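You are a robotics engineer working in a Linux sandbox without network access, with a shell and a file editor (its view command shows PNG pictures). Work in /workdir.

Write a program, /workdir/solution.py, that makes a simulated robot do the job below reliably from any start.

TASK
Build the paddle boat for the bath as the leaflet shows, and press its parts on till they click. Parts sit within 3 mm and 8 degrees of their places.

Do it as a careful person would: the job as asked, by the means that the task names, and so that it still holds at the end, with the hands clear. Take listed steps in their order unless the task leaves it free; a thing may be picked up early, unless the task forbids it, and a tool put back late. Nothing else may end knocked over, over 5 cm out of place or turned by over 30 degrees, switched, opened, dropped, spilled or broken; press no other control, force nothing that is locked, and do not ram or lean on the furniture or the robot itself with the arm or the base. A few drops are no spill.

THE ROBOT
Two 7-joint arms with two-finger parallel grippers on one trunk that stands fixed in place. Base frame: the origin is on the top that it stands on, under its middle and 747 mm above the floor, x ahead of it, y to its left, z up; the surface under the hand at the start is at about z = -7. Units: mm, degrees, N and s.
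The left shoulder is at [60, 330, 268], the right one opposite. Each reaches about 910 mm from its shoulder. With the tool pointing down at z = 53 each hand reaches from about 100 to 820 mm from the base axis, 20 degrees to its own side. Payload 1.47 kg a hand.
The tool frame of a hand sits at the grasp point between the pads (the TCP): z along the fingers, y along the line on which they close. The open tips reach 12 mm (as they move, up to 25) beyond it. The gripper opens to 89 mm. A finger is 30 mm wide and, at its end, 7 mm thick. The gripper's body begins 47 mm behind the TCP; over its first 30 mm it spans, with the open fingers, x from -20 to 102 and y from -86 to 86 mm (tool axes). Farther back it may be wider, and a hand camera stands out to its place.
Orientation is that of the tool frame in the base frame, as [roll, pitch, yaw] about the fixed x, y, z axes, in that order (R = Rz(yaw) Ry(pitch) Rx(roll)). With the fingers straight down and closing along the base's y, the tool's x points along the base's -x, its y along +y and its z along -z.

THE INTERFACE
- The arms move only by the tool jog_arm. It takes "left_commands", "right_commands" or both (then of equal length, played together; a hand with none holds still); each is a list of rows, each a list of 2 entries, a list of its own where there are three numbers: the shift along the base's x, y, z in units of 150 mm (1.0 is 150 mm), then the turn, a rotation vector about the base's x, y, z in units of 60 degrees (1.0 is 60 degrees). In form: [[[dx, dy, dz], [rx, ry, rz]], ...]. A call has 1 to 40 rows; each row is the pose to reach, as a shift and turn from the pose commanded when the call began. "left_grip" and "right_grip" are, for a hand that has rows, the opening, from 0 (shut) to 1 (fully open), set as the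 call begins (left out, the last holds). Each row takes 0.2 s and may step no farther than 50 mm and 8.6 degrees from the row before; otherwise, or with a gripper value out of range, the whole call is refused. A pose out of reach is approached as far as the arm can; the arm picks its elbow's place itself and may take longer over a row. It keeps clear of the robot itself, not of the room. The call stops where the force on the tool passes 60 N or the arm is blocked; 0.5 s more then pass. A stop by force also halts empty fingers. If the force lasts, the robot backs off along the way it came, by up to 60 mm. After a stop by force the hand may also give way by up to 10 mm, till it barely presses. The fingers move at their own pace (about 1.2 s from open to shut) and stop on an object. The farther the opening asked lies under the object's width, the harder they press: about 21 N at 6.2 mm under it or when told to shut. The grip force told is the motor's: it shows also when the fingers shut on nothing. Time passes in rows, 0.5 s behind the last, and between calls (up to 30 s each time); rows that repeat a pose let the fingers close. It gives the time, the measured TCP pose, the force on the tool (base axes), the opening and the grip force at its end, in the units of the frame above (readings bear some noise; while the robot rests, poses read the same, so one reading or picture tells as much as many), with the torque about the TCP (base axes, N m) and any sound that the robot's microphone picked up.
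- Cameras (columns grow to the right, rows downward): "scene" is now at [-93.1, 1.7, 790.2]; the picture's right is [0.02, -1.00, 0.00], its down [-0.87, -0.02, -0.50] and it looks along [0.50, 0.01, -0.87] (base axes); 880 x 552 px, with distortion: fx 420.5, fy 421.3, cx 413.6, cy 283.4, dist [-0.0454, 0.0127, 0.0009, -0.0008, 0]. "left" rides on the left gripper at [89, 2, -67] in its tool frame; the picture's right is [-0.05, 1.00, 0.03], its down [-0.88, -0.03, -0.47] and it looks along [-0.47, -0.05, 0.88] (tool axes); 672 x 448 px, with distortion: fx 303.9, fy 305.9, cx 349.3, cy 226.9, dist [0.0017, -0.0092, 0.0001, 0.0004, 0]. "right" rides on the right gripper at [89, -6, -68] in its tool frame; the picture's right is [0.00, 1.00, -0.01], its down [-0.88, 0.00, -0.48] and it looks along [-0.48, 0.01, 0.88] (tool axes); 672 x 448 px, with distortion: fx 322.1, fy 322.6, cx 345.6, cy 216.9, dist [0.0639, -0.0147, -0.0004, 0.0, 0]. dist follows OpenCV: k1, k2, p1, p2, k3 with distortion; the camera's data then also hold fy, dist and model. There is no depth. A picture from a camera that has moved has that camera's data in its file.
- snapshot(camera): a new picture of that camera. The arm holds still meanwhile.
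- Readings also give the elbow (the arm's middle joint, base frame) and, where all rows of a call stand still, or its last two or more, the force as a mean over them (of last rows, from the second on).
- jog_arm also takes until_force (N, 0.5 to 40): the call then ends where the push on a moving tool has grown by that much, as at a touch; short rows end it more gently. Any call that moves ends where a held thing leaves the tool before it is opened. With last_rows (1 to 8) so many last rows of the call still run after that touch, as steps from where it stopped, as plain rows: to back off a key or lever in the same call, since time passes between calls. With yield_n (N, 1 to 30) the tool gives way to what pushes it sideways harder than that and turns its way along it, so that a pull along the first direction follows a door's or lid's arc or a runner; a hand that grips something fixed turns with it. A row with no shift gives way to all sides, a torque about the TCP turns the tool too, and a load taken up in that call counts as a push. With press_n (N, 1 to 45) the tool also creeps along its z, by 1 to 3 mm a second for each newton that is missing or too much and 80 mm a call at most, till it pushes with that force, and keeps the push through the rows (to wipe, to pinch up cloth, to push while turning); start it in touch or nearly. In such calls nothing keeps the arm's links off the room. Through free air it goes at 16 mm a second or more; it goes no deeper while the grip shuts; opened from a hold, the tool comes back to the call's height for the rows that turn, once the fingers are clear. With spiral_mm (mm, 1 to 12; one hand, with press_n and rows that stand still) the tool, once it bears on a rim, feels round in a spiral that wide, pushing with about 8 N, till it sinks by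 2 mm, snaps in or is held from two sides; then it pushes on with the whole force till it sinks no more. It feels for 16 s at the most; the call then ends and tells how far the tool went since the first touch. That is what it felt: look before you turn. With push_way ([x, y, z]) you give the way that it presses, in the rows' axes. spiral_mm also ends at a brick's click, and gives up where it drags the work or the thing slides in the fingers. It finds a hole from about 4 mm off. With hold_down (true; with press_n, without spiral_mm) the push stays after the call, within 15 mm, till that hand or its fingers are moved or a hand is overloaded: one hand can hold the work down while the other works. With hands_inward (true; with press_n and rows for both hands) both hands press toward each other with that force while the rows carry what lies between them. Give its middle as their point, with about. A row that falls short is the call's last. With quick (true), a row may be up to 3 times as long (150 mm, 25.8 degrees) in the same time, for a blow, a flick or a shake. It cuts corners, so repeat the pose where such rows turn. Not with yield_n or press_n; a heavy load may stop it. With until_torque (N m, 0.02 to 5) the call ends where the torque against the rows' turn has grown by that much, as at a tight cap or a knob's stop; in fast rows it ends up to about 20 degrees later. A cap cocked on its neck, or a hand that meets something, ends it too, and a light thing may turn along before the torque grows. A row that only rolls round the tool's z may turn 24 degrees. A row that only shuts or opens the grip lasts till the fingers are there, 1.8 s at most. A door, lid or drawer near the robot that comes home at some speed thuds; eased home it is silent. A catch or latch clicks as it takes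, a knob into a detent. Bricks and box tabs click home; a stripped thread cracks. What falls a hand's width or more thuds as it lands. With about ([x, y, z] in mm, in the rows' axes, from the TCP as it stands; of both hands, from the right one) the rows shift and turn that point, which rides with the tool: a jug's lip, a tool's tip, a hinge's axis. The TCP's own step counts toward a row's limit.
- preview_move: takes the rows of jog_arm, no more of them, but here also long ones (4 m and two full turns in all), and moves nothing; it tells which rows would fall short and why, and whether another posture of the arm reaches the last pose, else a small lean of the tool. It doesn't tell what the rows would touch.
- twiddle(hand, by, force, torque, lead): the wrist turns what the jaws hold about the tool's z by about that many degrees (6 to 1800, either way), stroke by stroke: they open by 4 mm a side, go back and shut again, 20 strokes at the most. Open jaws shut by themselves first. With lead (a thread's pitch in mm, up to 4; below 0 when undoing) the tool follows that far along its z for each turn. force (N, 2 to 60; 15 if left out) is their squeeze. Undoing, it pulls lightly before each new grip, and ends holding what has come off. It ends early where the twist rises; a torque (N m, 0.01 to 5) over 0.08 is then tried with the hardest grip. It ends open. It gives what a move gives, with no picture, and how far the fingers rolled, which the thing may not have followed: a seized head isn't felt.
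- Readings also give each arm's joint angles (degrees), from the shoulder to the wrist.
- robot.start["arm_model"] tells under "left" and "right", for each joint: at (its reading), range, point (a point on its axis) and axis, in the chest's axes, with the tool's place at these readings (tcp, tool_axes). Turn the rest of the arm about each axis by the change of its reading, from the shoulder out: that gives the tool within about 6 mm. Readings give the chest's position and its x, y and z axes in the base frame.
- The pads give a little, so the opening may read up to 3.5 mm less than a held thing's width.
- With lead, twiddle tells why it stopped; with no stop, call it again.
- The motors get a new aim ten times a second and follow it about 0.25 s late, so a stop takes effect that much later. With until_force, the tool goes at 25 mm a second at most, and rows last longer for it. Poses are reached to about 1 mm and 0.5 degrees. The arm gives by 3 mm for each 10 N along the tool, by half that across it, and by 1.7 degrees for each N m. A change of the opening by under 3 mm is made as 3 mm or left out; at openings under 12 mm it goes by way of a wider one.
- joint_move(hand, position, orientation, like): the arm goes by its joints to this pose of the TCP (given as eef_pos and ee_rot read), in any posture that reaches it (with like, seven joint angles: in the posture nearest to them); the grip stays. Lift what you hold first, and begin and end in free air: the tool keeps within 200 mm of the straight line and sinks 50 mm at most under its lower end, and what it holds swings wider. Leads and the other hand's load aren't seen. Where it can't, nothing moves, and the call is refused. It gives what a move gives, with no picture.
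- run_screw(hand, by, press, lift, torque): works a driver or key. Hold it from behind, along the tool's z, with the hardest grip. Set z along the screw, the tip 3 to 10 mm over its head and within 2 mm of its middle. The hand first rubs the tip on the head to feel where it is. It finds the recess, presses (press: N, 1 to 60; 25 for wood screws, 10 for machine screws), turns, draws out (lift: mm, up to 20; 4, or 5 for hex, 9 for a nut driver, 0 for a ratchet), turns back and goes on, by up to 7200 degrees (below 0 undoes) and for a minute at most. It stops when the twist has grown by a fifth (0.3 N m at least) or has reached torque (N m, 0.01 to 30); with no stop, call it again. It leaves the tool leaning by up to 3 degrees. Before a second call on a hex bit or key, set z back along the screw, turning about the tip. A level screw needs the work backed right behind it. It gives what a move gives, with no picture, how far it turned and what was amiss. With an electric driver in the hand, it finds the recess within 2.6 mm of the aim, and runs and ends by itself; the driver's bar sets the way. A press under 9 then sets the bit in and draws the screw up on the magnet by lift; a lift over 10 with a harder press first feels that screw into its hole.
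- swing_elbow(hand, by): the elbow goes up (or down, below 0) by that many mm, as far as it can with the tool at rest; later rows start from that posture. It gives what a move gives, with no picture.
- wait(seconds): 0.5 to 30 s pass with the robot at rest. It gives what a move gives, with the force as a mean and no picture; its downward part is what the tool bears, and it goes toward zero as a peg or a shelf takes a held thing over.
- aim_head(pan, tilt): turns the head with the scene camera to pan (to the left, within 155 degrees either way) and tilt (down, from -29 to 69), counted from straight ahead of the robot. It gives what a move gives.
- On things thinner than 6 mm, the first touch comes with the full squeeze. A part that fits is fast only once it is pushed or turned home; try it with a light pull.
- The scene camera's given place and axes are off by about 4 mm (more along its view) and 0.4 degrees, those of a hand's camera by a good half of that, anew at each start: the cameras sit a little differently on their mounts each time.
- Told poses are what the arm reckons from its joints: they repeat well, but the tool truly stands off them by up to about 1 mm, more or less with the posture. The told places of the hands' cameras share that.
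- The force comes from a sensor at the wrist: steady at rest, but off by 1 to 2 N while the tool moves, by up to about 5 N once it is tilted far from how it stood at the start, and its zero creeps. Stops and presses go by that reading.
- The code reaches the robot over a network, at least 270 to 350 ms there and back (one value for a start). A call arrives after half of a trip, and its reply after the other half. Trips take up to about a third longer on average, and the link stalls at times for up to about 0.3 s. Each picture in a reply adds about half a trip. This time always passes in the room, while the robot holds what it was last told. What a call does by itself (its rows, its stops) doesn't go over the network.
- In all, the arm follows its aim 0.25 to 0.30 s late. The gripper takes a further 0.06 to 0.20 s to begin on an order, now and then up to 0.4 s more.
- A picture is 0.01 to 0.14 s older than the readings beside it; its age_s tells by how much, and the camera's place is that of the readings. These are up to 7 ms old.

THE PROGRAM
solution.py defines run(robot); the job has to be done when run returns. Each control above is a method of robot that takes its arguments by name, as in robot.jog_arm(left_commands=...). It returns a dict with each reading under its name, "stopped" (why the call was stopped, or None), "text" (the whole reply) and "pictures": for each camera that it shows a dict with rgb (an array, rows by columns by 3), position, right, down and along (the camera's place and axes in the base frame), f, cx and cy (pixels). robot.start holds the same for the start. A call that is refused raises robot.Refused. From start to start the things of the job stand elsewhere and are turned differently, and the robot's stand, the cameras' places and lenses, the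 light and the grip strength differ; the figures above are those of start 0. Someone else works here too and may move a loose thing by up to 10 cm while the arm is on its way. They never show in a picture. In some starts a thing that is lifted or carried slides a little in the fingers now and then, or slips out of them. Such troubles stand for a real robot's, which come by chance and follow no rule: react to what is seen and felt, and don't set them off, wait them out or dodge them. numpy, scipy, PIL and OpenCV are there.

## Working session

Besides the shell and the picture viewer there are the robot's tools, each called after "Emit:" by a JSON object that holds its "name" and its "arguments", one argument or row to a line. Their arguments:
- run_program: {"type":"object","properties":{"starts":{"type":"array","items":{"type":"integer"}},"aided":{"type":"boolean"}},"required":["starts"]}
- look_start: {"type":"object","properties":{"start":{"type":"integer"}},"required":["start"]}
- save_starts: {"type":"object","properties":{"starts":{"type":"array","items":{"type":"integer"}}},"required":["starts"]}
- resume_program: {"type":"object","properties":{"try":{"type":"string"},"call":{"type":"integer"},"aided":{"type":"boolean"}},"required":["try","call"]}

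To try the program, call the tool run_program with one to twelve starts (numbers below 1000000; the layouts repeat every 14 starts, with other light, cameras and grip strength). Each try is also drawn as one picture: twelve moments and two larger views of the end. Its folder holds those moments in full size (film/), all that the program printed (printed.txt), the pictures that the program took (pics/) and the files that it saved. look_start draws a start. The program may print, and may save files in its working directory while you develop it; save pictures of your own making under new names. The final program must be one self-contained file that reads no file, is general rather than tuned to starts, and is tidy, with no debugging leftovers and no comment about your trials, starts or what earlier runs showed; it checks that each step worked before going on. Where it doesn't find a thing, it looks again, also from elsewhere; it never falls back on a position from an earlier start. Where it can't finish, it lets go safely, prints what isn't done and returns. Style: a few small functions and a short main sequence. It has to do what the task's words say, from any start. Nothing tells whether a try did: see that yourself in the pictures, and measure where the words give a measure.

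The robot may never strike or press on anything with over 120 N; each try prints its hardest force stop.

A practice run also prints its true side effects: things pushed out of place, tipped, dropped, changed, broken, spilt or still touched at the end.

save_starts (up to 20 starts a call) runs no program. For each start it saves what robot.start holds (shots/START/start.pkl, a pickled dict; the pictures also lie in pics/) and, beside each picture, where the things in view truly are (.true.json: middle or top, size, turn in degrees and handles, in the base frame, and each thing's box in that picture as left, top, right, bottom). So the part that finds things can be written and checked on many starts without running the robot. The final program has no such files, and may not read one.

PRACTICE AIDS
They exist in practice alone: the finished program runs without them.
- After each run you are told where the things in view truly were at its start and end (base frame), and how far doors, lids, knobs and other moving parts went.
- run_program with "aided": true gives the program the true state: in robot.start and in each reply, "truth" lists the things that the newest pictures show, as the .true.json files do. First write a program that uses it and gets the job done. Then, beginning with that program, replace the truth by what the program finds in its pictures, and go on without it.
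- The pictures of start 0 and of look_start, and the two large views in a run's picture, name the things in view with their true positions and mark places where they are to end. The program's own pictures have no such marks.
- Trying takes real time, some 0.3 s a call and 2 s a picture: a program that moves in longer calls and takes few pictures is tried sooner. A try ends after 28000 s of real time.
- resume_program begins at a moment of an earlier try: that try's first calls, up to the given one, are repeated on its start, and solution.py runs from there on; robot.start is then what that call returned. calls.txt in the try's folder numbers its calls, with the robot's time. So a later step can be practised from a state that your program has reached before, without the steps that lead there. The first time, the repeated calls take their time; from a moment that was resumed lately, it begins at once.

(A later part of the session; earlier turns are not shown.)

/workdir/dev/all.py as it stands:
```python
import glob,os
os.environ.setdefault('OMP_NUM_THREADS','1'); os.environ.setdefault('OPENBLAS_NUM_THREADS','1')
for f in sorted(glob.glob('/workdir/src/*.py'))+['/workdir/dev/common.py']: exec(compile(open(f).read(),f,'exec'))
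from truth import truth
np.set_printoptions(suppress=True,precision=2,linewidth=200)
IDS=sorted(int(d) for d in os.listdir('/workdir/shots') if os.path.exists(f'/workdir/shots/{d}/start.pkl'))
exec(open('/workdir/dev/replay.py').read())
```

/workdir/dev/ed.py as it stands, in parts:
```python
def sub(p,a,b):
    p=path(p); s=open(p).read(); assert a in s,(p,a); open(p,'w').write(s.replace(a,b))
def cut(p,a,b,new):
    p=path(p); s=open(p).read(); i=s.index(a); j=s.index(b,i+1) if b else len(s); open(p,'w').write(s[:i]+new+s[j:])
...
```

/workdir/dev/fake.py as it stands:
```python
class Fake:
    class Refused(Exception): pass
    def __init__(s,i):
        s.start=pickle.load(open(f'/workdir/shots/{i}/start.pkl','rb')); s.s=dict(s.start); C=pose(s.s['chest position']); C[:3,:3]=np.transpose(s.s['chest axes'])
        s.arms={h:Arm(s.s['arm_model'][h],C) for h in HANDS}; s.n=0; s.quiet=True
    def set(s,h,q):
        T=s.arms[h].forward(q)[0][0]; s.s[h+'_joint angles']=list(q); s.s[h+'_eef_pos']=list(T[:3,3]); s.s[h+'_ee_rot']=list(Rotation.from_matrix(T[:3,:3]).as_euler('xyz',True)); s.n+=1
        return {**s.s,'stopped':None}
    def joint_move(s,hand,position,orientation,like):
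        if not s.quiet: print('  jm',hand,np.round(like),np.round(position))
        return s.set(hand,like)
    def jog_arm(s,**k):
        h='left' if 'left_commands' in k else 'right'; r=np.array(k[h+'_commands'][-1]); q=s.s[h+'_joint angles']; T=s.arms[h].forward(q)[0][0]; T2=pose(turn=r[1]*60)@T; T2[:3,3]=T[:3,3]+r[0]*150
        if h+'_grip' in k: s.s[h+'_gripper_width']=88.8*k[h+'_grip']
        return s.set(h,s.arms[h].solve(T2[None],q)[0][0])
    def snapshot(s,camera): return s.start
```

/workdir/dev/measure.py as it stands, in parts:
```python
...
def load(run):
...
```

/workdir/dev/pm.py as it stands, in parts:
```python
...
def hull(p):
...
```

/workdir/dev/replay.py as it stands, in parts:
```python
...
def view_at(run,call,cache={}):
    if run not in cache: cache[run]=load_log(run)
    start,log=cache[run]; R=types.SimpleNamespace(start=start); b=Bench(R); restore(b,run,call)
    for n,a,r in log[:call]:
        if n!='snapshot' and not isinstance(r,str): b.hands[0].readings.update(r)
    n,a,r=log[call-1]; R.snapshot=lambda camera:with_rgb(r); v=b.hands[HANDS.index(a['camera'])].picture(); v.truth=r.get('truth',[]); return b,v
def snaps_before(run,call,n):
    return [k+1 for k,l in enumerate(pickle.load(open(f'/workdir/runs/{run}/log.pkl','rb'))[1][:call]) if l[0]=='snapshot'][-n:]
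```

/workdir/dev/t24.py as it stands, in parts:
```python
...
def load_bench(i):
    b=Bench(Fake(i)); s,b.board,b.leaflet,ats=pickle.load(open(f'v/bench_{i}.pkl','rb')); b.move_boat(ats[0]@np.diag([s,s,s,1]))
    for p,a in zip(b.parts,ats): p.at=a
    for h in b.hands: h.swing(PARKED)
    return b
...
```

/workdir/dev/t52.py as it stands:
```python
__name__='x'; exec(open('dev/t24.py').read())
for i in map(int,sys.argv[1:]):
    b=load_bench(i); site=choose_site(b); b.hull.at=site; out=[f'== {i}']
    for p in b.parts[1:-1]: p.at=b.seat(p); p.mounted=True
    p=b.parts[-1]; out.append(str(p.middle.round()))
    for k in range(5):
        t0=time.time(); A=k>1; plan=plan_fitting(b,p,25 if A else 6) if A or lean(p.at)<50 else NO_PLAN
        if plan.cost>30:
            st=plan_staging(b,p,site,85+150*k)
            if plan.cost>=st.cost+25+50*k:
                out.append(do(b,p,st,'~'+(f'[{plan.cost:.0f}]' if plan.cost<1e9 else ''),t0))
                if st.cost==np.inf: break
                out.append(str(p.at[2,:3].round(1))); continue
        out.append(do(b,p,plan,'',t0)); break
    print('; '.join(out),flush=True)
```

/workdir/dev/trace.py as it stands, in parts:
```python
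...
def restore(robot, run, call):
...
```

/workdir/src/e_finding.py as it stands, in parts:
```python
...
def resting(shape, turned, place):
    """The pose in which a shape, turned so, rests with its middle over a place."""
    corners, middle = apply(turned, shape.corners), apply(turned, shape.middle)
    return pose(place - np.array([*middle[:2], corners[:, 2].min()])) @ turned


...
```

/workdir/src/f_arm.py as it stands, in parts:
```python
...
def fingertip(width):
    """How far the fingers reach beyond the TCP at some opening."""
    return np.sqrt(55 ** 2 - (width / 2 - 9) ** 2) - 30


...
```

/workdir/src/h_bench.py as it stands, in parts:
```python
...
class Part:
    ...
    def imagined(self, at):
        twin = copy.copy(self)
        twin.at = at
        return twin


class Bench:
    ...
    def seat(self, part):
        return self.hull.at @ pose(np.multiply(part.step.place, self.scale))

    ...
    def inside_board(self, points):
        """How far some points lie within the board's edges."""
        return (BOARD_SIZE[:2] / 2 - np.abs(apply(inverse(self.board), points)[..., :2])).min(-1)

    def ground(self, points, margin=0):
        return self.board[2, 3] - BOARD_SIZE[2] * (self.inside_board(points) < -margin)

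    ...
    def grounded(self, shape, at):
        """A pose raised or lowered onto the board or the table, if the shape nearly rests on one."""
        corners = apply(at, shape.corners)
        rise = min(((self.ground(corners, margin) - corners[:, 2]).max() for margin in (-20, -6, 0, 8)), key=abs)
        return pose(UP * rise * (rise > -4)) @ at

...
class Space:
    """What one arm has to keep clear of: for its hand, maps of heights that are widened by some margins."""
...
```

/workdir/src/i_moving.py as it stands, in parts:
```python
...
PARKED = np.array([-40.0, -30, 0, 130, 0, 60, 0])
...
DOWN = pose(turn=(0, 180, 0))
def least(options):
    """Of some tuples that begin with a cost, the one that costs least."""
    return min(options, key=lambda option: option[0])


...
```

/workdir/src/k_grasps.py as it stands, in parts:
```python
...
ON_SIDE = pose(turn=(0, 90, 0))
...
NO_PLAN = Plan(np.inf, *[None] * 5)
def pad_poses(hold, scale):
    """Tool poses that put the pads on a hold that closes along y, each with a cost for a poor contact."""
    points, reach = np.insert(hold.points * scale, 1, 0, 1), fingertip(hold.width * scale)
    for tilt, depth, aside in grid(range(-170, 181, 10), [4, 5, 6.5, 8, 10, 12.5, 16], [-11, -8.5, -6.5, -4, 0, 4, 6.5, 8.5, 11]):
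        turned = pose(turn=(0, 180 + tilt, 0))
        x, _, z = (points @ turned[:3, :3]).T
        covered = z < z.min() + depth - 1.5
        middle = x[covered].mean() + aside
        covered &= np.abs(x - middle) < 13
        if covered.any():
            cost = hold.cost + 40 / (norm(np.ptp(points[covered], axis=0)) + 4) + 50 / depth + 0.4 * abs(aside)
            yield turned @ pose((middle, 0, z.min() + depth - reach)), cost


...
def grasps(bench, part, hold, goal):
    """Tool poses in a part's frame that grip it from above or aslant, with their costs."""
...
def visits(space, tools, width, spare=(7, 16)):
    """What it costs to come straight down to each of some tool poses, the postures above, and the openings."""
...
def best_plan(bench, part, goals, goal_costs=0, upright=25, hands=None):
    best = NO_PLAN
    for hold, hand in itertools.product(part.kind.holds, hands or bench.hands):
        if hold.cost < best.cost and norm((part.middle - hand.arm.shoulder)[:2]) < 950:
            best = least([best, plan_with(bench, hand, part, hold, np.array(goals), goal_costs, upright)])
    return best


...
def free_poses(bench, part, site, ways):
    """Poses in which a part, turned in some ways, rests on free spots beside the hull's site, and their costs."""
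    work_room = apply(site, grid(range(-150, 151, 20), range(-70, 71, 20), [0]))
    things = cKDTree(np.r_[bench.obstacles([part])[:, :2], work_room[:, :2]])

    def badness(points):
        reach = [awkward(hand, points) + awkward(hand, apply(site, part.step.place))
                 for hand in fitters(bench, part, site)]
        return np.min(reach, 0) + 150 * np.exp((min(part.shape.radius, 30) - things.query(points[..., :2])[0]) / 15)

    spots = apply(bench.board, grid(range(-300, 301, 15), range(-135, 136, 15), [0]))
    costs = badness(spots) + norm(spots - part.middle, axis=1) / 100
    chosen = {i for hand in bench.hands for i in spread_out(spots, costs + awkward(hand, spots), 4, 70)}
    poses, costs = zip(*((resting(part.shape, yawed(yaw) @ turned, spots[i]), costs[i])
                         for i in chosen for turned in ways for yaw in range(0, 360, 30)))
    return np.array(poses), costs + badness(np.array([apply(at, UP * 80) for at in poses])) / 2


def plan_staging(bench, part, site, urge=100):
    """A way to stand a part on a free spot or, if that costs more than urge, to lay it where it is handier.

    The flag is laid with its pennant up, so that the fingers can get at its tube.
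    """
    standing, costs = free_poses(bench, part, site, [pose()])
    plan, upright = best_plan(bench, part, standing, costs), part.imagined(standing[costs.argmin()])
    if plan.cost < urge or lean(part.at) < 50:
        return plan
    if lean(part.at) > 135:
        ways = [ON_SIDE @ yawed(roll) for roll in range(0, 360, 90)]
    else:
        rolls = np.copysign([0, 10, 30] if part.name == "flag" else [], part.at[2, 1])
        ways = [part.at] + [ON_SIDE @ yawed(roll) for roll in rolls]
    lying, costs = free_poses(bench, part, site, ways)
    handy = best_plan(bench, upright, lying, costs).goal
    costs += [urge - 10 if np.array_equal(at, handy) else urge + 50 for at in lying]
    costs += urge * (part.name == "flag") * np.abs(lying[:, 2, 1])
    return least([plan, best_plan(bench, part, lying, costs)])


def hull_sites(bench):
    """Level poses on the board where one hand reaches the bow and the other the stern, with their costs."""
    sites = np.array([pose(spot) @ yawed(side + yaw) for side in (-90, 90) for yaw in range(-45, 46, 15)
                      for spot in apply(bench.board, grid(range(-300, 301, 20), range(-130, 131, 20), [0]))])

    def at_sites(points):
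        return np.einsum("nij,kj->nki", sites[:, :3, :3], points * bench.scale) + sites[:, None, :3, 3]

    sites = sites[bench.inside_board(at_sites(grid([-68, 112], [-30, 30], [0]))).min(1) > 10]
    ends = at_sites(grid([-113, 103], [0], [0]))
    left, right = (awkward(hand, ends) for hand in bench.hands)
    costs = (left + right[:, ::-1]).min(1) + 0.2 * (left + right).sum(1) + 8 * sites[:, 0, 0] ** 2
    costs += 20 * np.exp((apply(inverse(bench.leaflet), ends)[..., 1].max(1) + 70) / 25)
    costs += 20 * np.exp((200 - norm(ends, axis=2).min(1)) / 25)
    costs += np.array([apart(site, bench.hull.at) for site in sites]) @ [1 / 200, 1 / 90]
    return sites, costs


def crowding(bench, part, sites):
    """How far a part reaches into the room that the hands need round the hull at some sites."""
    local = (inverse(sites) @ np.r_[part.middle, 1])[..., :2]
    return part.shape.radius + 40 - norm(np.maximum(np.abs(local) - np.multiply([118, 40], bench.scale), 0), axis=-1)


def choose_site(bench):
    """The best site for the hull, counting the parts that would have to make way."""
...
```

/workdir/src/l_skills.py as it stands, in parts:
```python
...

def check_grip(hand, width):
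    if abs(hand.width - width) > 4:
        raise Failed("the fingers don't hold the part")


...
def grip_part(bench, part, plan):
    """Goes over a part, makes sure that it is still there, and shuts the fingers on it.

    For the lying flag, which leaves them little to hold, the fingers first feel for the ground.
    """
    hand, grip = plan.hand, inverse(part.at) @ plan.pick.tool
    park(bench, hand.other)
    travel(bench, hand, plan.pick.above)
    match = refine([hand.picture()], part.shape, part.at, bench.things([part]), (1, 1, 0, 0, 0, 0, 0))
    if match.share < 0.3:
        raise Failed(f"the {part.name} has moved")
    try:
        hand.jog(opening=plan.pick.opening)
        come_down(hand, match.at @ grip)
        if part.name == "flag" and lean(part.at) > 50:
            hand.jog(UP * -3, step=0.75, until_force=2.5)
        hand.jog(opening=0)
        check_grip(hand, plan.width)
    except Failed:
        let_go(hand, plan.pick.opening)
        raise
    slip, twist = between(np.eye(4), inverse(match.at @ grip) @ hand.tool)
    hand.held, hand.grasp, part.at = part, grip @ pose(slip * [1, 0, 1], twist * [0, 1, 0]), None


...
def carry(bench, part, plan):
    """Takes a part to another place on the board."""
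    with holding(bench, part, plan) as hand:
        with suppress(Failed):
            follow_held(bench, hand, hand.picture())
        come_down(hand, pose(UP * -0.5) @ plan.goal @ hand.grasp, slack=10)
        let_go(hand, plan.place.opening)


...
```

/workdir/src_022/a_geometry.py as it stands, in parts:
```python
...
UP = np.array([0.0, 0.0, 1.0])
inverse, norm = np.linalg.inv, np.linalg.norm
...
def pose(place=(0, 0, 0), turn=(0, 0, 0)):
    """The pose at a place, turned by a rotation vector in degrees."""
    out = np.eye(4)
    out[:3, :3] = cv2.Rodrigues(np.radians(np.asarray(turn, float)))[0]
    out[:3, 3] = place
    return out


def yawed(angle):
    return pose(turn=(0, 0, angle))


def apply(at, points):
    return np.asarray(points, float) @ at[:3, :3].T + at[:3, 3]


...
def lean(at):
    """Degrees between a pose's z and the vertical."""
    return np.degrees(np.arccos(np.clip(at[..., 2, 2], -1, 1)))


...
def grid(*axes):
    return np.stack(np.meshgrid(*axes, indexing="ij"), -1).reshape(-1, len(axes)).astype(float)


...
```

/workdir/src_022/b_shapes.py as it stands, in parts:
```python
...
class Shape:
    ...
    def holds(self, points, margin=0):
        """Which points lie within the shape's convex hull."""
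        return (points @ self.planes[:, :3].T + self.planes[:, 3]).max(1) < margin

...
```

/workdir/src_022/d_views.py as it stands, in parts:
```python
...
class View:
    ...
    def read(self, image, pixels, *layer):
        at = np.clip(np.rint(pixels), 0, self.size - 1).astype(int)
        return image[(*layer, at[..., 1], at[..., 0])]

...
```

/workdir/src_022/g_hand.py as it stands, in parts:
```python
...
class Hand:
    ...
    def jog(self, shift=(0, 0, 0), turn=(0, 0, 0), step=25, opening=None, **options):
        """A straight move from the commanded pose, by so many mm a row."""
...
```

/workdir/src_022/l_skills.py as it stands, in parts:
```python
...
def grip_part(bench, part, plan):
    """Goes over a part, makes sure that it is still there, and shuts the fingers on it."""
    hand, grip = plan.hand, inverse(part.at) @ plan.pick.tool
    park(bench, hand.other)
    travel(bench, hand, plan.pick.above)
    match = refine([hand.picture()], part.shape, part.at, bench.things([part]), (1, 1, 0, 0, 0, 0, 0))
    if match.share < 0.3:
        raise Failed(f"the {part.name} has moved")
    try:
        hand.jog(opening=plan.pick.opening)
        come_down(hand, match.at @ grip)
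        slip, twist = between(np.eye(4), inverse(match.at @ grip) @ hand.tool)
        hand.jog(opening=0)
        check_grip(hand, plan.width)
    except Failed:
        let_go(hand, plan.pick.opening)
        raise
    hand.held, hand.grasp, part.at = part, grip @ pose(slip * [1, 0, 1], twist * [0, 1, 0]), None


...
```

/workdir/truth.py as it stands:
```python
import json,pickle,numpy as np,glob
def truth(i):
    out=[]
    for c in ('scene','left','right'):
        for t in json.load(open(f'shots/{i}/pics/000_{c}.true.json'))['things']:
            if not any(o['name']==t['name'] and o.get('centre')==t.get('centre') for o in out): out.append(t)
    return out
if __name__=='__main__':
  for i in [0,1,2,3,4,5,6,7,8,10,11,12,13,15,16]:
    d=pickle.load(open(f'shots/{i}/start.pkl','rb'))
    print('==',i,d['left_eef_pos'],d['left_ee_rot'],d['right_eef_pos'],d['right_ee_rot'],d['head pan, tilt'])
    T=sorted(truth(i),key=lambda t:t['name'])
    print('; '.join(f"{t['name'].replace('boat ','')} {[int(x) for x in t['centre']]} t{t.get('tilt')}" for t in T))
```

```bash
cd /workdir; cat dev/t65.py; cat dev/replay.py | head -60; sed -n 1,40p dev/t24.py
```

```text
exec(open('dev/all.py').read())
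b,v=view_at('022_start32',552); h=b.hands[1]; sp=Space(b,h,h.other.posture)
print(h.posture,h.other.posture,h.tool[:3,3]); 
for q in np.linspace(h.posture,PARKED,14): print(q.round(),sp.leeway(q[None],h.width).round()[0],h.arm.forward(q)[0][0,:3,3].round())
log=load_log('022_start32')[1]
for k in range(546,552): print(k+1,log[k][0],np.round(log[k][1].get('like',0)))
def load_log(run):
    d=f'/workdir/runs/{run}'; start,log=pickle.load(open(d+'/log.pkl','rb'))
    for c,p in start['pictures'].items(): p['rgb']=cv2.imread(f'{d}/pics/000_{c}.png')[...,::-1]
    files=sorted([f for f in glob.glob(d+'/pics/*.png') if not os.path.basename(f).startswith('000')],key=lambda f:int(os.path.basename(f).split('_')[0]))
    snaps=[l for l in log if l[0]=='snapshot']
    assert len(files)==len(snaps),(len(files),len(snaps))
    for f,l in zip(files,snaps): l[2]['file']=f
    return start,log
def with_rgb(reply):
    return {**reply,'pictures':{c:{**p,'rgb':cv2.imread(reply['file'])[...,::-1]} for c,p in reply['pictures'].items()}}
def load_views(run,which=None):
    """bench with calibrated hands and the views of a run"""
    start,log=load_log(run); R=types.SimpleNamespace(start=start); b=Bench(R); V=[]; n=0
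    for k,(name,a,reply) in enumerate(log):
        if isinstance(reply,str): continue
        if name=='snapshot':
            if which is None or n in which:
                R.snapshot=lambda camera:with_rgb(reply); v=b.hands[HANDS.index(a['camera'])].picture(); v.truth=reply.get('truth',[]); v.call=k+1; v.n=n; V.append(v)
            n+=1
        else: b.hands[0].readings.update(reply)
    return b,V
def all_truth(V):
    out=[]
    for v in V[::-1]:
        for t in v.truth:
            if 'centre' in t and not any(o['name']==t['name'] and norm(np.subtract(o['centre'],t['centre']))<20 for o in out): out.append(t)
    return out
class End(BaseException): pass
class Replay:
    class Refused(Exception): pass
    def __init__(s,run,stop=None): s.start,s.log=load_log(run); s.k=0; s.stop=stop or len(s.log)
    def __getattr__(s,name):
        def call(**k):
            if s.k>=s.stop: raise End()
            n,a,reply=s.log[s.k]; s.k+=1
            if n!=name or set(a)!=set(k): print('DIVERGED at',s.k,n,a,name,k); raise End()
            if isinstance(reply,str): raise s.Refused(reply)
            return with_rgb(reply) if n=='snapshot' else reply
        return call
def restore(b,run,call=None):
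    S=pickle.load(open(f'/workdir/runs/{run}/states.pkl','rb')); k=max([c for c in S if call is None or c<=call] or [min(S)])
    s,b.board,b.leaflet,parts,hands=S[k]; b.move_boat(parts[0][0]@np.diag([s/b.scale]*3+[1]))
    for p,(a,m) in zip(b.parts,parts): p.at,p.mounted=a,m
    for h,v in zip(b.hands,hands): h.told_mount,h.mount,h.tint=v
def view_at(run,call,cache={}):
    if run not in cache: cache[run]=load_log(run)
    start,log=cache[run]; R=types.SimpleNamespace(start=start); b=Bench(R); restore(b,run,call)
    for n,a,r in log[:call]:
        if n!='snapshot' and not isinstance(r,str): b.hands[0].readings.update(r)
    n,a,r=log[call-1]; R.snapshot=lambda camera:with_rgb(r); v=b.hands[HANDS.index(a['camera'])].picture(); v.truth=r.get('truth',[]); return b,v
def snaps_before(run,call,n):
    return [k+1 for k,l in enumerate(pickle.load(open(f'/workdir/runs/{run}/log.pkl','rb'))[1][:call]) if l[0]=='snapshot'][-n:]
exec(open('/workdir/dev/all.py').read()); exec(open('dev/fake.py').read())
def load_bench(i):
    b=Bench(Fake(i)); s,b.board,b.leaflet,ats=pickle.load(open(f'v/bench_{i}.pkl','rb')); b.move_boat(ats[0]@np.diag([s,s,s,1]))
    for p,a in zip(b.parts,ats): p.at=a
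    for h in b.hands: h.swing(PARKED)
    return b
def do(b,p,plan,tag,t0):
    if plan.cost==np.inf: return f'{p.name} {tag} NONE'
    s=f"{p.name[:6]}{tag} {plan.hand.name[0]}{plan.cost:.0f}({plan.pick.cost:.0f},{plan.place.cost:.0f}) {lean(-plan.pick.tool):.0f}/{lean(-plan.place.tool):.0f}"+(f" {time.time()-t0:.0f}s" if time.time()-t0>8 else '')
    try:
        h=plan.hand; park(b,h.other); travel(b,h,plan.pick.above); h.jog(opening=plan.width); h.held,h.grasp=p,inverse(p.at)@plan.pick.tool; p.at=None; travel(b,h,plan.place.above)
    except Failed as e: s+=' ROUTE!'+str(bool(h.held)); sp=Space(b,h,h.other.posture); print(h.posture,sp.leeway(np.linspace(np.r_[60,plan.pick.above[1:]],plan.pick.above,12),h.width),plan.pick.above,plan.pick.tool[:3,3]); h.swing(plan.place.above)
    h.held=None; p.at=plan.goal; h.jog(opening=88.8)
    return s
if __name__=='__main__':
  for i in map(int,sys.argv[1:]):
    b=load_bench(i); t0=T0=time.time(); site=choose_site(b); out=[f'== {i} site {site[:2,3].round()} {np.degrees(np.arctan2(site[1,0],site[0,0])):.0f} {time.time()-t0:.0f}s']
    zone=apply(site,grid(range(-140,141,20),range(-60,61,20),[0]))
    for p in b.loose():
        if crowding(b,p,site)>0: t0=time.time(); out.append(do(b,p,plan_staging(b,p,site),'~',t0))
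    t0=time.time(); out.append(do(b,b.hull,best_plan(b,b.hull,[site]),'',t0)); b.hull.at=site
    for p in b.parts[1:]:
        hands=b.hands if p.name!='clip' else [b.hands[int(site[1,0]>0)]]
        for k in range(4):
            t0=time.time(); A=p.name=='flag' or k>1; plan=plan_fitting(b,p,25 if A else 6) if A or lean(p.at)<50 else NO_PLAN
            if plan.cost>30:
                st=plan_staging(b,p,site,85+150*k)
                if plan.cost>=st.cost+25+50*k:
                    out.append(do(b,p,st,'~'+(f'[{plan.cost:.0f}]' if plan.cost<1e9 else ''),t0))
                    if st.cost==np.inf: break
                    continue
            out.append(do(b,p,plan,'',t0)); break
        p.at=b.seat(p); p.mounted=True
    print('; '.join(out),round(time.time()-T0),flush=True)
```

```bash
cd /workdir; cat dev/all.py; cat > dev/t67.py <<'E'
exec(open('dev/all.py').read())
b,v=view_at('022_start29',snaps_before('022_start29',787,1)[0])
S=pickle.load(open('runs/025_start29/states.pkl','rb')); print(S.keys())
restore(b,'025_start29',961)
p=b.parts[-1]; print(b.scale, b.board[2,3])
for roll in (90,98,104,108):
    p.at=resting(p.shape, yawed(float(sys.argv[1]))@ON_SIDE@yawed(roll), [472,-7,b.board[2,3]])
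    for goal in (0,5,10,15,20,30):
        for drop in (0,2,4):
            lying,costs=free_poses(b,p,b.hull.at,[ON_SIDE@yawed(np.copysign(goal,p.at[2,1]))])
            plan=best_plan(b,p,pose(UP*drop)@lying,costs)
            if plan.cost<1e9:
                g=inverse(plan.pick.tool)@p.at
                print(roll,goal,drop,f'{plan.cost:.0f} {lean(-plan.pick.tool):.0f}/{lean(-plan.place.tool):.0f}', 'aside',g[0,3].round(1),'cover',(fingertip(plan.width)-g[2,3]+7.9*b.scale).round(1),flush=True); break
        else: print(roll,goal,'none',flush=True)
E
timeout 550 python3 dev/t67.py 90
```

```text
import glob,os
os.environ.setdefault('OMP_NUM_THREADS','1'); os.environ.setdefault('OPENBLAS_NUM_THREADS','1')
for f in sorted(glob.glob('/workdir/src/*.py'))+['/workdir/dev/common.py']: exec(compile(open(f).read(),f,'exec'))
from truth import truth
np.set_printoptions(suppress=True,precision=2,linewidth=200)
IDS=sorted(int(d) for d in os.listdir('/workdir/shots') if os.path.exists(f'/workdir/shots/{d}/start.pkl'))
exec(open('/workdir/dev/replay.py').read())
dict_keys([787, 961, 1189, 1304])
1.0596164934314243 6.793498292941877
90 0 0 46 20/70 aside -8.5 cover 5.0
90 5 0 42 20/65 aside -8.5 cover 5.0
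90 10 0 31 10/70 aside -11.0 cover 7.5
90 15 0 29 10/65 aside -11.0 cover 7.5
90 20 0 28 10/60 aside -11.0 cover 7.5
90 30 0 25 0/60 aside -11.0 cover 9.0
98 0 0 91 28/70 aside -6.5 cover 5.0
98 5 0 79 28/65 aside -6.5 cover 5.0
98 10 0 42 18/70 aside -11.0 cover 5.0
98 15 0 40 18/65 aside -8.5 cover 5.0
98 20 0 30 8/70 aside -11.0 cover 7.5
98 30 0 26 8/60 aside -11.0 cover 7.5
104 0 2 138 34/70 aside -4.0 cover 5.0
104 5 2 122 34/65 aside -4.0 cover 5.0
104 10 0 58 24/70 aside -8.5 cover 5.0
104 15 0 54 24/65 aside -8.5 cover 5.0
104 20 0 37 14/70 aside -11.0 cover 6.0
104 30 0 30 4/70 aside -11.0 cover 9.0
108 0 none
108 5 none
108 10 0 58 28/70 aside -8.5 cover 5.0
108 15 0 53 28/65 aside -8.5 cover 5.0
108 20 0 37 18/70 aside -11.0 cover 6.0
108 30 0 30 8/70 aside -11.0 cover 9.0
```

```bash
cd /workdir; cat > dev/t68.py <<'E'
exec(open('dev/all.py').read())
b,v=view_at('022_start29',snaps_before('022_start29',787,1)[0])
restore(b,'025_start29',961)
p=b.parts[-1]; print(p.at)
yaw=np.degrees(np.arctan2(p.at[1,2],p.at[0,2])); sg=np.sign(p.at[2,1])
for roll,tl in ((102,0),(102,1),(102,2),(105,0),(105,-2)):
    p.at=resting(p.shape, yawed(yaw)@pose(turn=(0,90+tl,0))@yawed(sg*roll), [472,-7,b.board[2,3]])
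    for urge in (85,235):
        t0=time.time(); plan=plan_staging(b,p,b.hull.at,urge)
        g=inverse(plan.pick.tool)@p.at
        print(roll,tl,urge,plan.goal[2,:3],f'{plan.cost:.0f} {lean(-plan.pick.tool):.0f}/{lean(-plan.place.tool):.0f}', 'aside',g[0,3].round(1),'cover',(fingertip(plan.width)-g[2,3]+7.9*b.scale).round(1),round(time.time()-t0),flush=True)
E
timeout 550 python3 dev/t68.py
```

```text
[[  0.43   0.75  -0.5  502.91]
 [ -0.25  -0.43  -0.87  -9.58]
 [ -0.87   0.5   -0.    15.42]
 [  0.     0.     0.     1.  ]]
102 0 85 [-0.87  0.5   0.  ] 207 2/70 aside -11.0 cover 9.0 4
102 0 235 [-0.87  0.5   0.  ] 432 2/70 aside -11.0 cover 9.0 4
102 1 85 [-0.87  0.5   0.  ] 207 2/70 aside -11.0 cover 9.0 4
102 1 235 [-0.87  0.5   0.  ] 432 2/70 aside -11.0 cover 9.0 4
102 2 85 [-0.87  0.5   0.  ] 207 3/70 aside -11.0 cover 9.0 4
102 2 235 [-0.87  0.5   0.  ] 432 3/70 aside -11.0 cover 9.0 4
105 0 85 [-0.87  0.5   0.  ] 207 5/70 aside -11.0 cover 9.0 4
105 0 235 [-0.87  0.5   0.  ] 432 5/70 aside -11.0 cover 9.0 4
105 -2 85 [-0.87  0.5   0.  ] 208 5/70 aside -11.0 cover 7.5 4
105 -2 235 [-0.87  0.5   0.  ] 433 5/70 aside -11.0 cover 7.5 4
```

```bash
cd /workdir; cat > dev/t68.py <<'E'
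exec(open('dev/all.py').read())
b,v=view_at('022_start29',snaps_before('022_start29',787,1)[0])
restore(b,'025_start29',961)
p=b.parts[-1]
yaw0=np.degrees(np.arctan2(p.at[1,2],p.at[0,2])); sg=np.sign(p.at[2,1])
for yaw in (yaw0,90):
  for roll in (102,104):
    p.at=resting(p.shape, yawed(yaw)@ON_SIDE@yawed(sg*roll), [472,-7,b.board[2,3]])
    lying,costs=free_poses(b,p,b.hull.at,[ON_SIDE@yawed(np.copysign(10,p.at[2,1]))])
    plan=best_plan(b,p,lying,costs); print(yaw,roll,plan.cost)
    lying,costs=free_poses(b,p,b.hull.at,[p.at]+[ON_SIDE@yawed(r) for r in (0,10,30)])
    plan=best_plan(b,p,lying,costs+235*abs(lying[:,2,1])); print(yaw,roll,plan.cost,plan.goal[2])
    plan=best_plan(b,p,lying,costs+285+235*abs(lying[:,2,1])); print(yaw,roll,plan.cost,plan.goal[2])
E
timeout 550 python3 dev/t68.py
```

```text
-119.9106642877853 102 inf
-119.9106642877853 102 146.6842733949237 [-0.87  0.5   0.   15.12]
-119.9106642877853 102 431.68427339492376 [-0.87  0.5   0.   15.12]
-119.9106642877853 104 inf
-119.9106642877853 104 147.12328406572908 [-0.87  0.5   0.   15.12]
-119.9106642877853 104 432.12328406572914 [-0.87  0.5   0.   15.12]
90 102 50.765431646727535
90 102 91.57275339845619 [-0.98  0.17  0.   15.16]
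90 102 376.57275339845614 [-0.98  0.17  0.   15.16]
90 104 58.1719611431045
90 104 98.97928289483313 [-0.98  0.17  0.   15.16]
90 104 383.97928289483315 [-0.98  0.17  0.   15.16]
```

```bash
cd /workdir; cp -r src src_026; cat dev/ed.py; cat > /tmp/e.py <<'E'
exec(open('dev/ed.py').read())
sub('k','resting(part.shape, yawed(yaw) @ turned, spots[i]), costs[i])','resting(part.shape, yawed(yaw) @ turned, spots[i] + turned[:3, 3]), costs[i])')
sub('k','"""Poses in which a part, turned in some ways, rests on free spots beside the hull\'s site, and their costs."""','"""Poses of a part, turned and raised in some ways, on free spots beside the hull\'s site, and their costs."""')
cut('k','def plan_staging','def hull_sites','''def stages(part):
    """The ways of resting that lie between upright and a part's own, each one move from the next.

    The flag is laid with its pennant up, so that the fingers can get at its tube.
    """
    yield [pose()]
    if part.name == "flag" and (lean(part.at) > 135 or abs(part.at[2, 1]) > 0.2):
        yield [pose(UP * 3) @ ON_SIDE]
    elif lean(part.at) > 135:
        yield [ON_SIDE @ yawed(roll) for roll in range(0, 360, 90)]
    if lean(part.at) > 50:
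        yield [pose(-part.at[:3, 3]) @ part.at]


def plan_staging(bench, part, site, urge=100):
    """A way to stand a part on a free spot or to lay it handier for that; each further move costs some urge."""
    plan, handy = NO_PLAN, None
    for further, ways in enumerate(stages(part)):
        if plan.cost > further * urge:
            poses, costs = free_poses(bench, part, site, ways)
            if further:
                handy = best_plan(bench, part.imagined(handy), poses, costs).goal
                costs += [further * urge + (-10 if np.array_equal(at, handy) else 50) for at in poses]
            plan, handy = least([plan, best_plan(bench, part, poses, costs)]), poses[costs.argmin()]
    return plan


''')
E
python3 /tmp/e.py; cat > dev/t68.py <<'E'
exec(open('dev/all.py').read())
b,v=view_at('022_start29',snaps_before('022_start29',787,1)[0])
restore(b,'025_start29',961)
p=b.parts[-1]
for yaw,roll,xy in ((-120,102,(472,-7)),(-120,90,(472,-7)),(90,104,(472,-7)),(0,-105,(420,-7)),(180,-102,(400,30)),(45,30,(450,60)),(0,None,(450,0))):
    p.at=resting(p.shape, yawed(yaw)@ON_SIDE@yawed(roll) if roll else DOWN, [*xy,b.board[2,3]]); print('==',yaw,roll)
    for k in range(6):
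        t0=time.time(); plan=plan_staging(b,p,b.hull.at,85+150*k)
        if plan.cost==np.inf: print('none'); break
        g=inverse(plan.pick.tool)@p.at
        print('  ',plan.goal[2,:3],plan.goal[:2,3].round(),f'{plan.hand.name} {plan.cost:.0f} ({plan.pick.cost:.0f},{plan.place.cost:.0f}) {lean(-plan.pick.tool):.0f}/{lean(-plan.place.tool):.0f}', 'aside',g[0,3].round(1),'cover',(fingertip(plan.width)-g[2,3]+7.9*b.scale).round(1),round(time.time()-t0),flush=True)
        p.at=b.grounded(p.shape,plan.goal)
        if lean(p.at)<10: break
E
timeout 570 python3 dev/t68.py
```

```text
def sub(p,a,b):
    p=path(p); s=open(p).read(); assert a in s,(p,a); open(p,'w').write(s.replace(a,b))
def cut(p,a,b,new):
    p=path(p); s=open(p).read(); i=s.index(a); j=s.index(b,i+1) if b else len(s); open(p,'w').write(s[:i]+new+s[j:])
def path(p):
    import glob
    return glob.glob(f'/workdir/src/{p}_*.py')[0] if len(p)==1 else p
== -120 102
   [0.21 0.98 0.  ] [503.  -5.] left 230 (0,0) 2/2 aside 0.0 cover 9.0 6
   [0.21 0.98 0.  ] [503.  -5.] right 530 (0,0) 2/2 aside 0.0 cover 9.0 6
   [0.21 0.98 0.  ] [503.  -5.] right 830 (0,0) 2/2 aside 0.0 cover 9.0 6
   [0.21 0.98 0.  ] [503.  -5.] right 1130 (0,0) 2/2 aside 0.0 cover 9.0 6
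   [0.21 0.98 0.  ] [503.  -5.] right 1430 (0,0) 2/2 aside 0.0 cover 9.0 6
   [0.21 0.98 0.  ] [503.  -5.] right 1730 (0,0) 2/2 aside 0.0 cover 9.0 6
== -120 90
   [-0.  1.  0.] [503.  -5.] left 229 (1,1) 0/0 aside -0.0 cover 11.0 6
   [-1.  0.  0.] [498.  -7.] right 323 (4,5) 20/70 aside -6.5 cover 5.0 3
   [0. 0. 1.] [502. -12.] left 45 (8,5) 50/40 aside 3.8 cover -6.3 2
== 90 104
   [0.24 0.97 0.  ] [495.  -1.] left 230 (0,1) 4/4 aside 0.0 cover 9.0 7
   [-1.  0.  0.] [520. 334.] left 387 (51,20) 34/70 aside -4.0 cover 5.0 3
   [0. 0. 1.] [436. 409.] left 45 (8,5) 50/40 aside 3.8 cover -6.3 2
== 0 -105
   [ 0.26 -0.97  0.  ] [475. -13.] right 231 (1,0) 5/5 aside 0.0 cover 9.0 7
   [ 0.26 -0.97  0.  ] [475. -13.] right 530 (0,0) 5/5 aside 0.0 cover 9.0 6
   [ 0.26 -0.97  0.  ] [475. -13.] right 830 (0,0) 5/5 aside 0.0 cover 9.0 6
   [ 0.26 -0.97  0.  ] [475. -13.] right 1130 (0,0) 5/5 aside 0.0 cover 9.0 6
   [ 0.26 -0.97  0.  ] [475. -13.] right 1430 (0,0) 5/5 aside 0.0 cover 9.0 6
   [ 0.26 -0.97  0.  ] [475. -13.] right 1730 (0,0) 5/5 aside 0.0 cover 9.0 6
== 180 -102
   [-1.  0.  0.] [520. 334.] left 223 (38,20) 32/70 aside -4.0 cover 5.0 7
   [0. 0. 1.] [436. 409.] left 45 (8,5) 50/40 aside 3.8 cover -6.3 2
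== 45 30
   [-1.  0.  0.] [480. -11.] left 89 (1,2) 10/20 aside -0.0 cover 9.0 4
   [0. 0. 1.] [491. -30.] right 42 (11,2) 60/30 aside -0.2 cover -6.2 2
== 0 None
   [-1.  0.  0.] [491.  -5.] left 167 (3,7) 20/70 aside -13.2 cover 20.4 5
   [0. 0. 1.] [481. -12.] right 45 (9,5) 50/40 aside 3.8 cover -6.3 2
```

```bash
cd /workdir; cat > /tmp/e.py <<'E'
exec(open('dev/ed.py').read())
cut('k','    plan, handy = NO_PLAN, None','def hull_sites','''    plan, nearer = NO_PLAN, []
    for further, ways in enumerate(stages(part)):
        if plan.cost > further * urge:
            poses, costs = free_poses(bench, part, site, ways)
            if further:
                handy = [best_plan(bench, part.imagined(at), poses, costs).goal for at in nearer]
                costs += [further * urge + 50 - 60 * any(np.array_equal(at, goal) for goal in handy) for at in poses]
            plan, nearer = least([plan, best_plan(bench, part, poses, costs)]), poses[np.argsort(costs)[:12:3]]
    return plan


''')
E
python3 /tmp/e.py; timeout 570 python3 dev/t68.py
```

```text
== -120 102
   [0.21 0.98 0.  ] [500. 397.] left 173 (0,0) 2/2 aside 0.0 cover 9.0 14
   [-1.  0.  0.] [496. 478.] left 327 (20,32) 72/30 aside -11.0 cover 5.0 6
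   [0. 0. 1.] [486. 485.] left 41 (11,2) 60/30 aside -0.2 cover -6.2 2
== -120 90
   [-0.  1.  0.] [513. 317.] left 172 (1,1) 0/0 aside -0.0 cover 11.0 14
   [-1.  0.  0.] [501. 323.] left 275 (5,14) 60/30 aside -8.5 cover 5.0 6
   [0. 0. 1.] [486. 346.] left 42 (12,2) 60/30 aside -0.2 cover -6.2 2
== 90 104
   [0.24 0.97 0.  ] [422. 368.] left 173 (0,1) 4/4 aside 0.0 cover 9.0 15
   [-1.  0.  0.] [383. 430.] left 331 (50,28) 34/70 aside -4.0 cover 5.0 6
   [0. 0. 1.] [439. 491.] left 61 (18,15) 20/70 aside -16.3 cover 4.0 2
== 0 -105
   [ 0.26 -0.97  0.  ] [475. -13.] right 231 (1,0) 5/5 aside 0.0 cover 9.0 16
   [ 0.26 -0.97  0.  ] [475. -13.] right 530 (0,0) 5/5 aside 0.0 cover 9.0 12
   [ 0.26 -0.97  0.  ] [475. -13.] right 830 (0,0) 5/5 aside 0.0 cover 9.0 12
   [ 0.26 -0.97  0.  ] [475. -13.] right 1130 (0,0) 5/5 aside 0.0 cover 9.0 12
   [ 0.26 -0.97  0.  ] [475. -13.] right 1430 (0,0) 5/5 aside 0.0 cover 9.0 13
   [ 0.26 -0.97  0.  ] [475. -13.] right 1730 (0,0) 5/5 aside 0.0 cover 9.0 13
== 180 -102
   [ 0.21 -0.98  0.  ] [520. 346.] left 190 (9,1) 12/12 aside -6.5 cover 6.0 16
   [-1.  0.  0.] [466. 396.] left 323 (21,27) 72/30 aside -11.0 cover 5.0 6
   [0. 0. 1.] [508. 461.] left 60 (18,14) 20/70 aside -16.3 cover 4.0 2
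== 45 30
   [-1.  0.  0.] [480. -11.] left 89 (1,2) 10/20 aside -0.0 cover 9.0 9
   [0. 0. 1.] [491. -30.] right 42 (11,2) 60/30 aside -0.2 cover -6.2 2
== 0 None
   [-1.  0.  0.] [491.  -5.] left 167 (3,7) 20/70 aside -13.2 cover 20.4 9
   [0. 0. 1.] [481. -12.] right 45 (9,5) 50/40 aside 3.8 cover -6.3 2
```

```bash
cd /workdir; cat > /tmp/e.py <<'E'
exec(open('dev/ed.py').read())
sub('k','further * urge + 50 - 60 * any','further * (urge + 50) - 60 * any')
sub('k','pose(UP * 3) @ ON_SIDE','pose(UP * 3.9) @ ON_SIDE')
sub('k','''    for tilt, depth, aside in grid(range(-170, 181, 10), [4, 5, 6.5, 8, 10, 12.5, 16], [-11, -8.5, -6.5, -4, 0, 4, 6.5, 8.5, 11]):''','''    for tilt, depth, aside in grid(range(-170, 181, 10), [4, 5, 6.5, 8, 10, 12.5, 16], np.linspace(-11, 11, 11)):''')
sub('k','''    if part.name == "flag" and (lean(part.at) > 135 or abs(part.at[2, 1]) > 0.2):''','''    if part.name == "flag" and lean(part.at) > 50 and part.at[2, 0] > -0.97:''')
sub('l','''def check_grip(''','''def feel_for_ground(hand, part, at):
    """The lying flag leaves the fingers little to hold, so they take it and leave it right at the ground."""
    if part.name == "flag" and lean(at) > 50:
        hand.jog(UP * -3.75, step=0.75, until_force=2.5)


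def check_grip(''')
sub('l','''    """Goes over a part, makes sure that it is still there, and shuts the fingers on it.

    For the lying flag, which leaves them little to hold, the fingers first feel for the ground.
    """
''','''    """Goes over a part, makes sure that it is still there, and shuts the fingers on it."""
''')
sub('l','''        if part.name == "flag" and lean(part.at) > 50:
            hand.jog(UP * -3, step=0.75, until_force=2.5)
''','''        feel_for_ground(hand, part, part.at)
''')
sub('l','''plan.goal @ hand.grasp, slack=10)
''','''plan.goal @ hand.grasp, slack=10)
        feel_for_ground(hand, part, plan.goal)
''')
E
python3 /tmp/e.py; timeout 570 python3 dev/t68.py
```

```text
== -120 102
   [0.21 0.98 0.  ] [422. 368.] left 223 (0,1) 2/2 aside 0.0 cover 9.0 15
   [-1.  0.  0.] [383. 430.] left 307 (37,18) 32/70 aside -4.4 cover 5.0 7
   [0. 0. 1.] [439. 491.] left 63 (17,19) 20/70 aside -15.9 cover 4.0 2
== -120 90
   [-0.  1.  0.] [513. 317.] left 222 (1,1) 0/0 aside -0.0 cover 11.0 15
   [-1.  0.  0.] [466. 396.] left 265 (3,9) 20/70 aside -6.6 cover 5.0 7
   [0. 0. 1.] [467. 396.] left 62 (26,5) 50/40 aside 3.8 cover -6.3 2
== 90 104
   [0.24 0.97 0.  ] [422. 368.] left 223 (0,1) 4/4 aside 0.0 cover 9.0 18
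   [-1.  0.  0.] [383. 430.] left 318 (24,42) 34/70 aside -2.2 cover 5.0 7
   [0. 0. 1.] [439. 491.] left 63 (17,19) 20/70 aside -15.9 cover 4.0 2
== 0 -105
   [ 0.26 -0.97  0.  ] [479. -29.] left 221 (0,0) 5/5 aside -0.0 cover 9.0 19
   [-1.  0.  0.] [506. 407.] left 371 (23,33) 35/70 aside -2.2 cover 5.0 7
   [0. 0. 1.] [484. 408.] left 47 (11,6) 50/40 aside 3.8 cover -6.3 2
== 180 -102
   [-1.  0.  0.] [520. 334.] left 219 (43,10) 32/70 aside -4.4 cover 5.0 19
   [0. 0. 1.] [436. 409.] left 45 (8,5) 50/40 aside 3.8 cover -6.3 2
== 45 30
   [-1.  0.  0.] [480. -11.] left 88 (1,1) 10/20 aside -0.0 cover 9.0 10
   [0. 0. 1.] [491. -30.] right 42 (11,2) 60/30 aside -0.2 cover -6.2 2
== 0 None
   [-1.  0.  0.] [491.  -5.] left 166 (3,6) 20/70 aside -13.2 cover 20.4 10
   [0. 0. 1.] [481. -12.] right 45 (9,5) 50/40 aside 3.8 cover -6.3 2
```

```bash
cd /workdir; sed -i 's/h.held=None; p.at=plan.goal;/h.held=None; p.at=b.grounded(p.shape,plan.goal) if tag else plan.goal;/; s/A=p.name==.flag. or k>1/A=k>1/' dev/t24.py; (timeout 560 python3 dev/t52.py 0 1 3 4 5 6 > /tmp/a.txt 2>&1 &) ; timeout 560 python3 dev/t52.py 7 10 11 12 13; sleep 20; cat /tmp/a.txt
```

```text
== 7; [428. 258.  11.]; flag~ r196(9,2) 68/20 19s; [-1.  0.  0.]; flag~ l71(13,19) 50/40; [0. 0. 1.]; flag r10(0,2) 0/0
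== 10; [414. 181.  13.]; flag~ l226(1,1) 3/3 19s; [-0.  1. -0.]; flag~ l269(5,12) 17/70; [-1.  0.  0.]; flag l48(15,8) 40/50
== 11; [384. 333.  14.]; flag~ l227(2,1) 2/2 20s; [-0.  1.  0.]; flag~ l267(3,9) 18/70; [-1.  0.  0.]; flag l46(10,6) 40/50
== 12; [460. 208.  13.]; flag~ r222(0,0) 2/2 23s; [-0.  1.  0.]; flag~ r269(5,8) 58/30; [-1.  0.  0.]; flag l42(8,7) 40/50
== 13; [418. 353.   8.]; flag~ l227(1,0) 2/2 19s; [-0.  1. -0.]; flag~ r325(6,5) 19/70; [-1.  0.  0.]; flag l43(6,7) 40/50
== 0; [614. 136.   8.]; flag~ l128(6,17) 19/70 9s; [-1.  0.  0.]; flag~ r46(16,2) 60/30; [0. 0. 1.]; flag l9(0,1) 0/0
== 1; [440. -55.  12.]; flag~ r222(1,0) 2/2 21s; [ 0.  1. -0.]; flag~ l300(21,25) 31/60; [-1.  0.  0.]; flag l45(9,6) 40/50
== 3; [435. 204.   9.]; flag ~ NONE
== 4; [378. 263.   7.]; flag ~ NONE
== 5; [195. 367.  12.]; flag~ l218(28,20) 61/30 20s; [-1.  0.  0.]; flag~ l49(14,1) 60/30; [0. 0. 1.]; flag l11(1,1) 0/0
== 6; [ 745. -207.   11.]; flag~ r222(1,1) 3/3 21s; [-0.  1.  0.]; flag~ r261(4,5) 18/70; [-1.  0.  0.]; flag r50(15,10) 40/50
```

```bash
cd /workdir; for r in runs/02[0-2]_*; do echo $r; python3 dev/digest.py $(basename $r) | grep flag; done 2>&1 | cut -c1-200
```

```text
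runs/020_start0
68 flag l203 20/70 !!it found no way there; nothing moved  STOP
101 flag l49 50/40
runs/021_start0
774 flag l188 19/70 held0.43[ 2.3 -0.2 -0. ]
797 flag l66 19/70 held0.51[ 0.6 -0.5 -0. ]
818 flag r9 0/0 | (0.0,0.7)z2.3 HOME snap28N [-0.2  0.1 -1.4]
runs/021_start19
739 flag l268 40/40
759 flag l329 18/70
779 flag l47 30/60 | (-0.1,-0.9)z2.6 HOME snap26N [ 0.7  0.1 -1.7]
runs/021_start25
runs/021_start27
runs/022_start21
runs/022_start22
803 flag r238 27/70
824 flag r51 52/40
848 flag r9 0/0 | (0.1,0.2)z1.7 a0.3 snap6N z0.5
runs/022_start25
runs/022_start27
900 flag l247 3/3
924 flag r335 19/70
950 flag l43 40/50 held0.44[0.2 0.  0.1] held0.47[-0.  -0.   0.1] | (0.1,-0.5)z1.9 held0.45[0.2 0.1 0.1] a0.6 HOME snap40N [ 0.1 -0.2 -1.8]
runs/022_start29
751 flag l242 2/2
771 flag l331 19/70 w0.0 !!the fingers don't hold the part 
791 flag l266 4/4
812 flag l418 3/3
832 flag l572 3/3
851 flag l717 3/3
870 flag l867 3/3 !!the flag can't be brought within reach 
895 flag r264 1/1
918 flag l418 3/3
942 flag l568 3/3
962 flag r724 14/14
986 flag l875 4/4 !!the flag can't be brought within reach 
1015 flag l267 2/2
1035 flag l415 2/2
1055 flag r569 3/3
1078 flag l718 3/3
1101 flag l867 3/3 !!the flag can't be brought within reach 
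1127 flag r276 31/31
1150 flag l426 15/15 held0.77[-1.5  0.2  3.3]
1173 flag l567 2/2
1193 flag l727 12/12
1213 flag r866 2/2 !!the flag can't be brought within reach 
1244 flag l272 19/19
1269 flag r418 3/3
1293 flag l569 3/3
1316 flag l719 11/11
1336 flag l870 2/2 !!the flag can't be brought within reach  !!the flag can't be brought within reach 
runs/022_start31
174 flag l286 4/4
821 flag l189 18/70
842 flag l57 56/30 w0.0 !!the fingers don't hold the part 
866 flag l188 14/70 held0.40[1.  0.  0.3]
887 flag l92 52/40 held0.51[-0.9 -0.1  0.8]
908 flag l480 21/70
930 flag l59 32/60 | (0.3,0.3)z9.9 @[3.  0.3 1.2] a0.7 HOME snap36N [-0.4 -0.3 -1.8]
runs/022_start32
runs/022_start34
```

```bash
cd /workdir; (timeout 570 python3 dev/t24.py 3 > /tmp/a.txt 2>&1 &) ; timeout 570 python3 dev/t24.py 4; sleep 30; cat /tmp/a.txt
```

```text
== 4 site [456.  61.] 90 7s; vent~ r36(5,2) 43/40; hull r5(0,0) 0/0; ballas r11(0,2) 1/0; cabin r5(0,0) 0/0; wheel r8(0,1) 10/0; clip~ l43(19,1) 11/10; clip r18(0,4) 0/0; clip~ r15(1,1) 10/10; clip r18(0,4) 0/0; vent l12(0,3) 0/0 14s; vent~ r32(3,2) 43/40; vent r13(0,3) 0/0 15s; stack~ r26(3,3) 40/50; stack r6(0,0) 0/0 12s; wheelh l27(9,1) 20/20; ring r54(15,4) 19/20 11s; crown r14(2,3) 0/0 8s; roof r13(0,1) 1/0; duck~ l97(5,1) 2/2 89s; duck~ l48(10,10) 28/70; duck l11(1,4) 0/0; mast~ l42(12,5) 35/60; mast l9(3,0) 0/0 27s; flag ~ NONE 263
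```

```bash
cd /workdir; cat /tmp/a.txt; cat > dev/t69.py <<'E'
__name__='x'; exec(open('dev/t24.py').read())
for i in (3,4):
    b=load_bench(i); p=b.parts[-1]; print(p.at, b.board[2,3], b.scale, apply(p.at,p.shape.corners)[:,2].min(), [len(w) for w in stages(p)])
    site=choose_site(b); print(site[:2,3], crowding(b,p,site))
E
python3 dev/t69.py
```

```text
[[ -0.97  -0.01  -0.25 426.92]
 [ -0.25  -0.03   0.97 189.62]
 [ -0.02   1.     0.03   8.01]
 [  0.     0.     0.     1.  ]] 1.4535725711351404 0.9675288758631584 0.4015839349206818 [1, 1, 1]
[371.   205.61] 37.047658082692536
[[  1.    -0.02   0.08 389.18]
 [  0.08  -0.01  -1.   276.12]
 [  0.02   1.    -0.01   7.33]
 [  0.     0.     0.     1.  ]] -0.7536341956283827 1.0378166040740409 -1.1283668263053626 [1, 1, 1]
[455.55  60.62] -23.7793713482858
```

```bash
cd /workdir; cat /tmp/a.txt; cat > dev/t69.py <<'E'
__name__='x'; exec(open('dev/t24.py').read())
for i in (4,):
    b=load_bench(i); p=b.parts[-1]; print(p.middle, b.inside_board(p.middle), apply(inverse(b.leaflet),p.middle))
    site=choose_site(b); b.hull.at=site
    for q in b.parts[1:-1]: q.at=b.seat(q); q.mounted=True
    for h in b.hands:
        g,c=grasps(b,p,p.kind.holds[1],p.at); sp=Space(b,h,PARKED,[p]); v=visits(sp,p.at@g,24*b.scale); print(len(g),np.isfinite(v.cost).sum(),(c+v.cost).min())
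    for ways in stages(p):
        poses,costs=free_poses(b,p,site,ways); print(costs.min(),poses[0],best_plan(b,p,poses,costs).cost)
    print(plan_staging(b,p,site,85).cost)
E
python3 dev/t69.py
```

```text
== 3 site [371. 206.] -90 15s; wheel~ l12(0,0) 10/10 8s; vent~ r101(20,19) 23/60 47s; duck~ l183(13,4) 11/11 59s; flag~ l269(1,2) 2/2 17s; hull l14(5,2) 20/20; ballas l44(13,4) 20/20; cabin l5(0,1) 0/0; wheel l9(0,3) 10/0; clip l30(4,3) 11/10; clip l28(2,9) 2/0; vent l13(1,4) 0/0 10s; vent~ r46(3,5) 15/70; vent r15(0,4) 0/0 14s; stack~ l28(6,0) 50/40; stack l6(0,1) 0/0; wheelh l6(0,1) 2/0; ring l28(5,4) 1/0; crown l15(2,4) 0/0; roof l15(2,2) 2/0; duck~ l61(8,9) 69/30; duck l12(1,4) 0/0; mast~ l92(2,0) 3/3 148s; mast~ l28(2,2) 43/60; mast l6(0,0) 0/0 17s; flag~ l126(9,15) 19/70; flag~ l100(55,17) 20/70; flag l10(0,1) 0/0 393
[378.47 262.79   6.98] 24.10829024881832 [-22.31 -30.2    9.55]
2310 0 inf
2310 0 inf
2.559079363006041 [[  1.     0.     0.   279.97]
 [  0.     1.     0.    72.94]
 [  0.     0.     1.    -0.75]
 [  0.     0.     0.     1.  ]] inf
2.4997455644117115 [[  0.     0.     1.   255.79]
 [  0.     1.     0.    72.94]
 [ -1.     0.     0.    11.35]
 [  0.     0.     0.     1.  ]] inf
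2.490081987312801 [[  1.    -0.02   0.08 278.95]
 [  0.08  -0.01  -1.    86.27]
 [  0.02   1.    -0.01   7.7 ]
 [  0.     0.     0.     1.  ]] inf
inf
```

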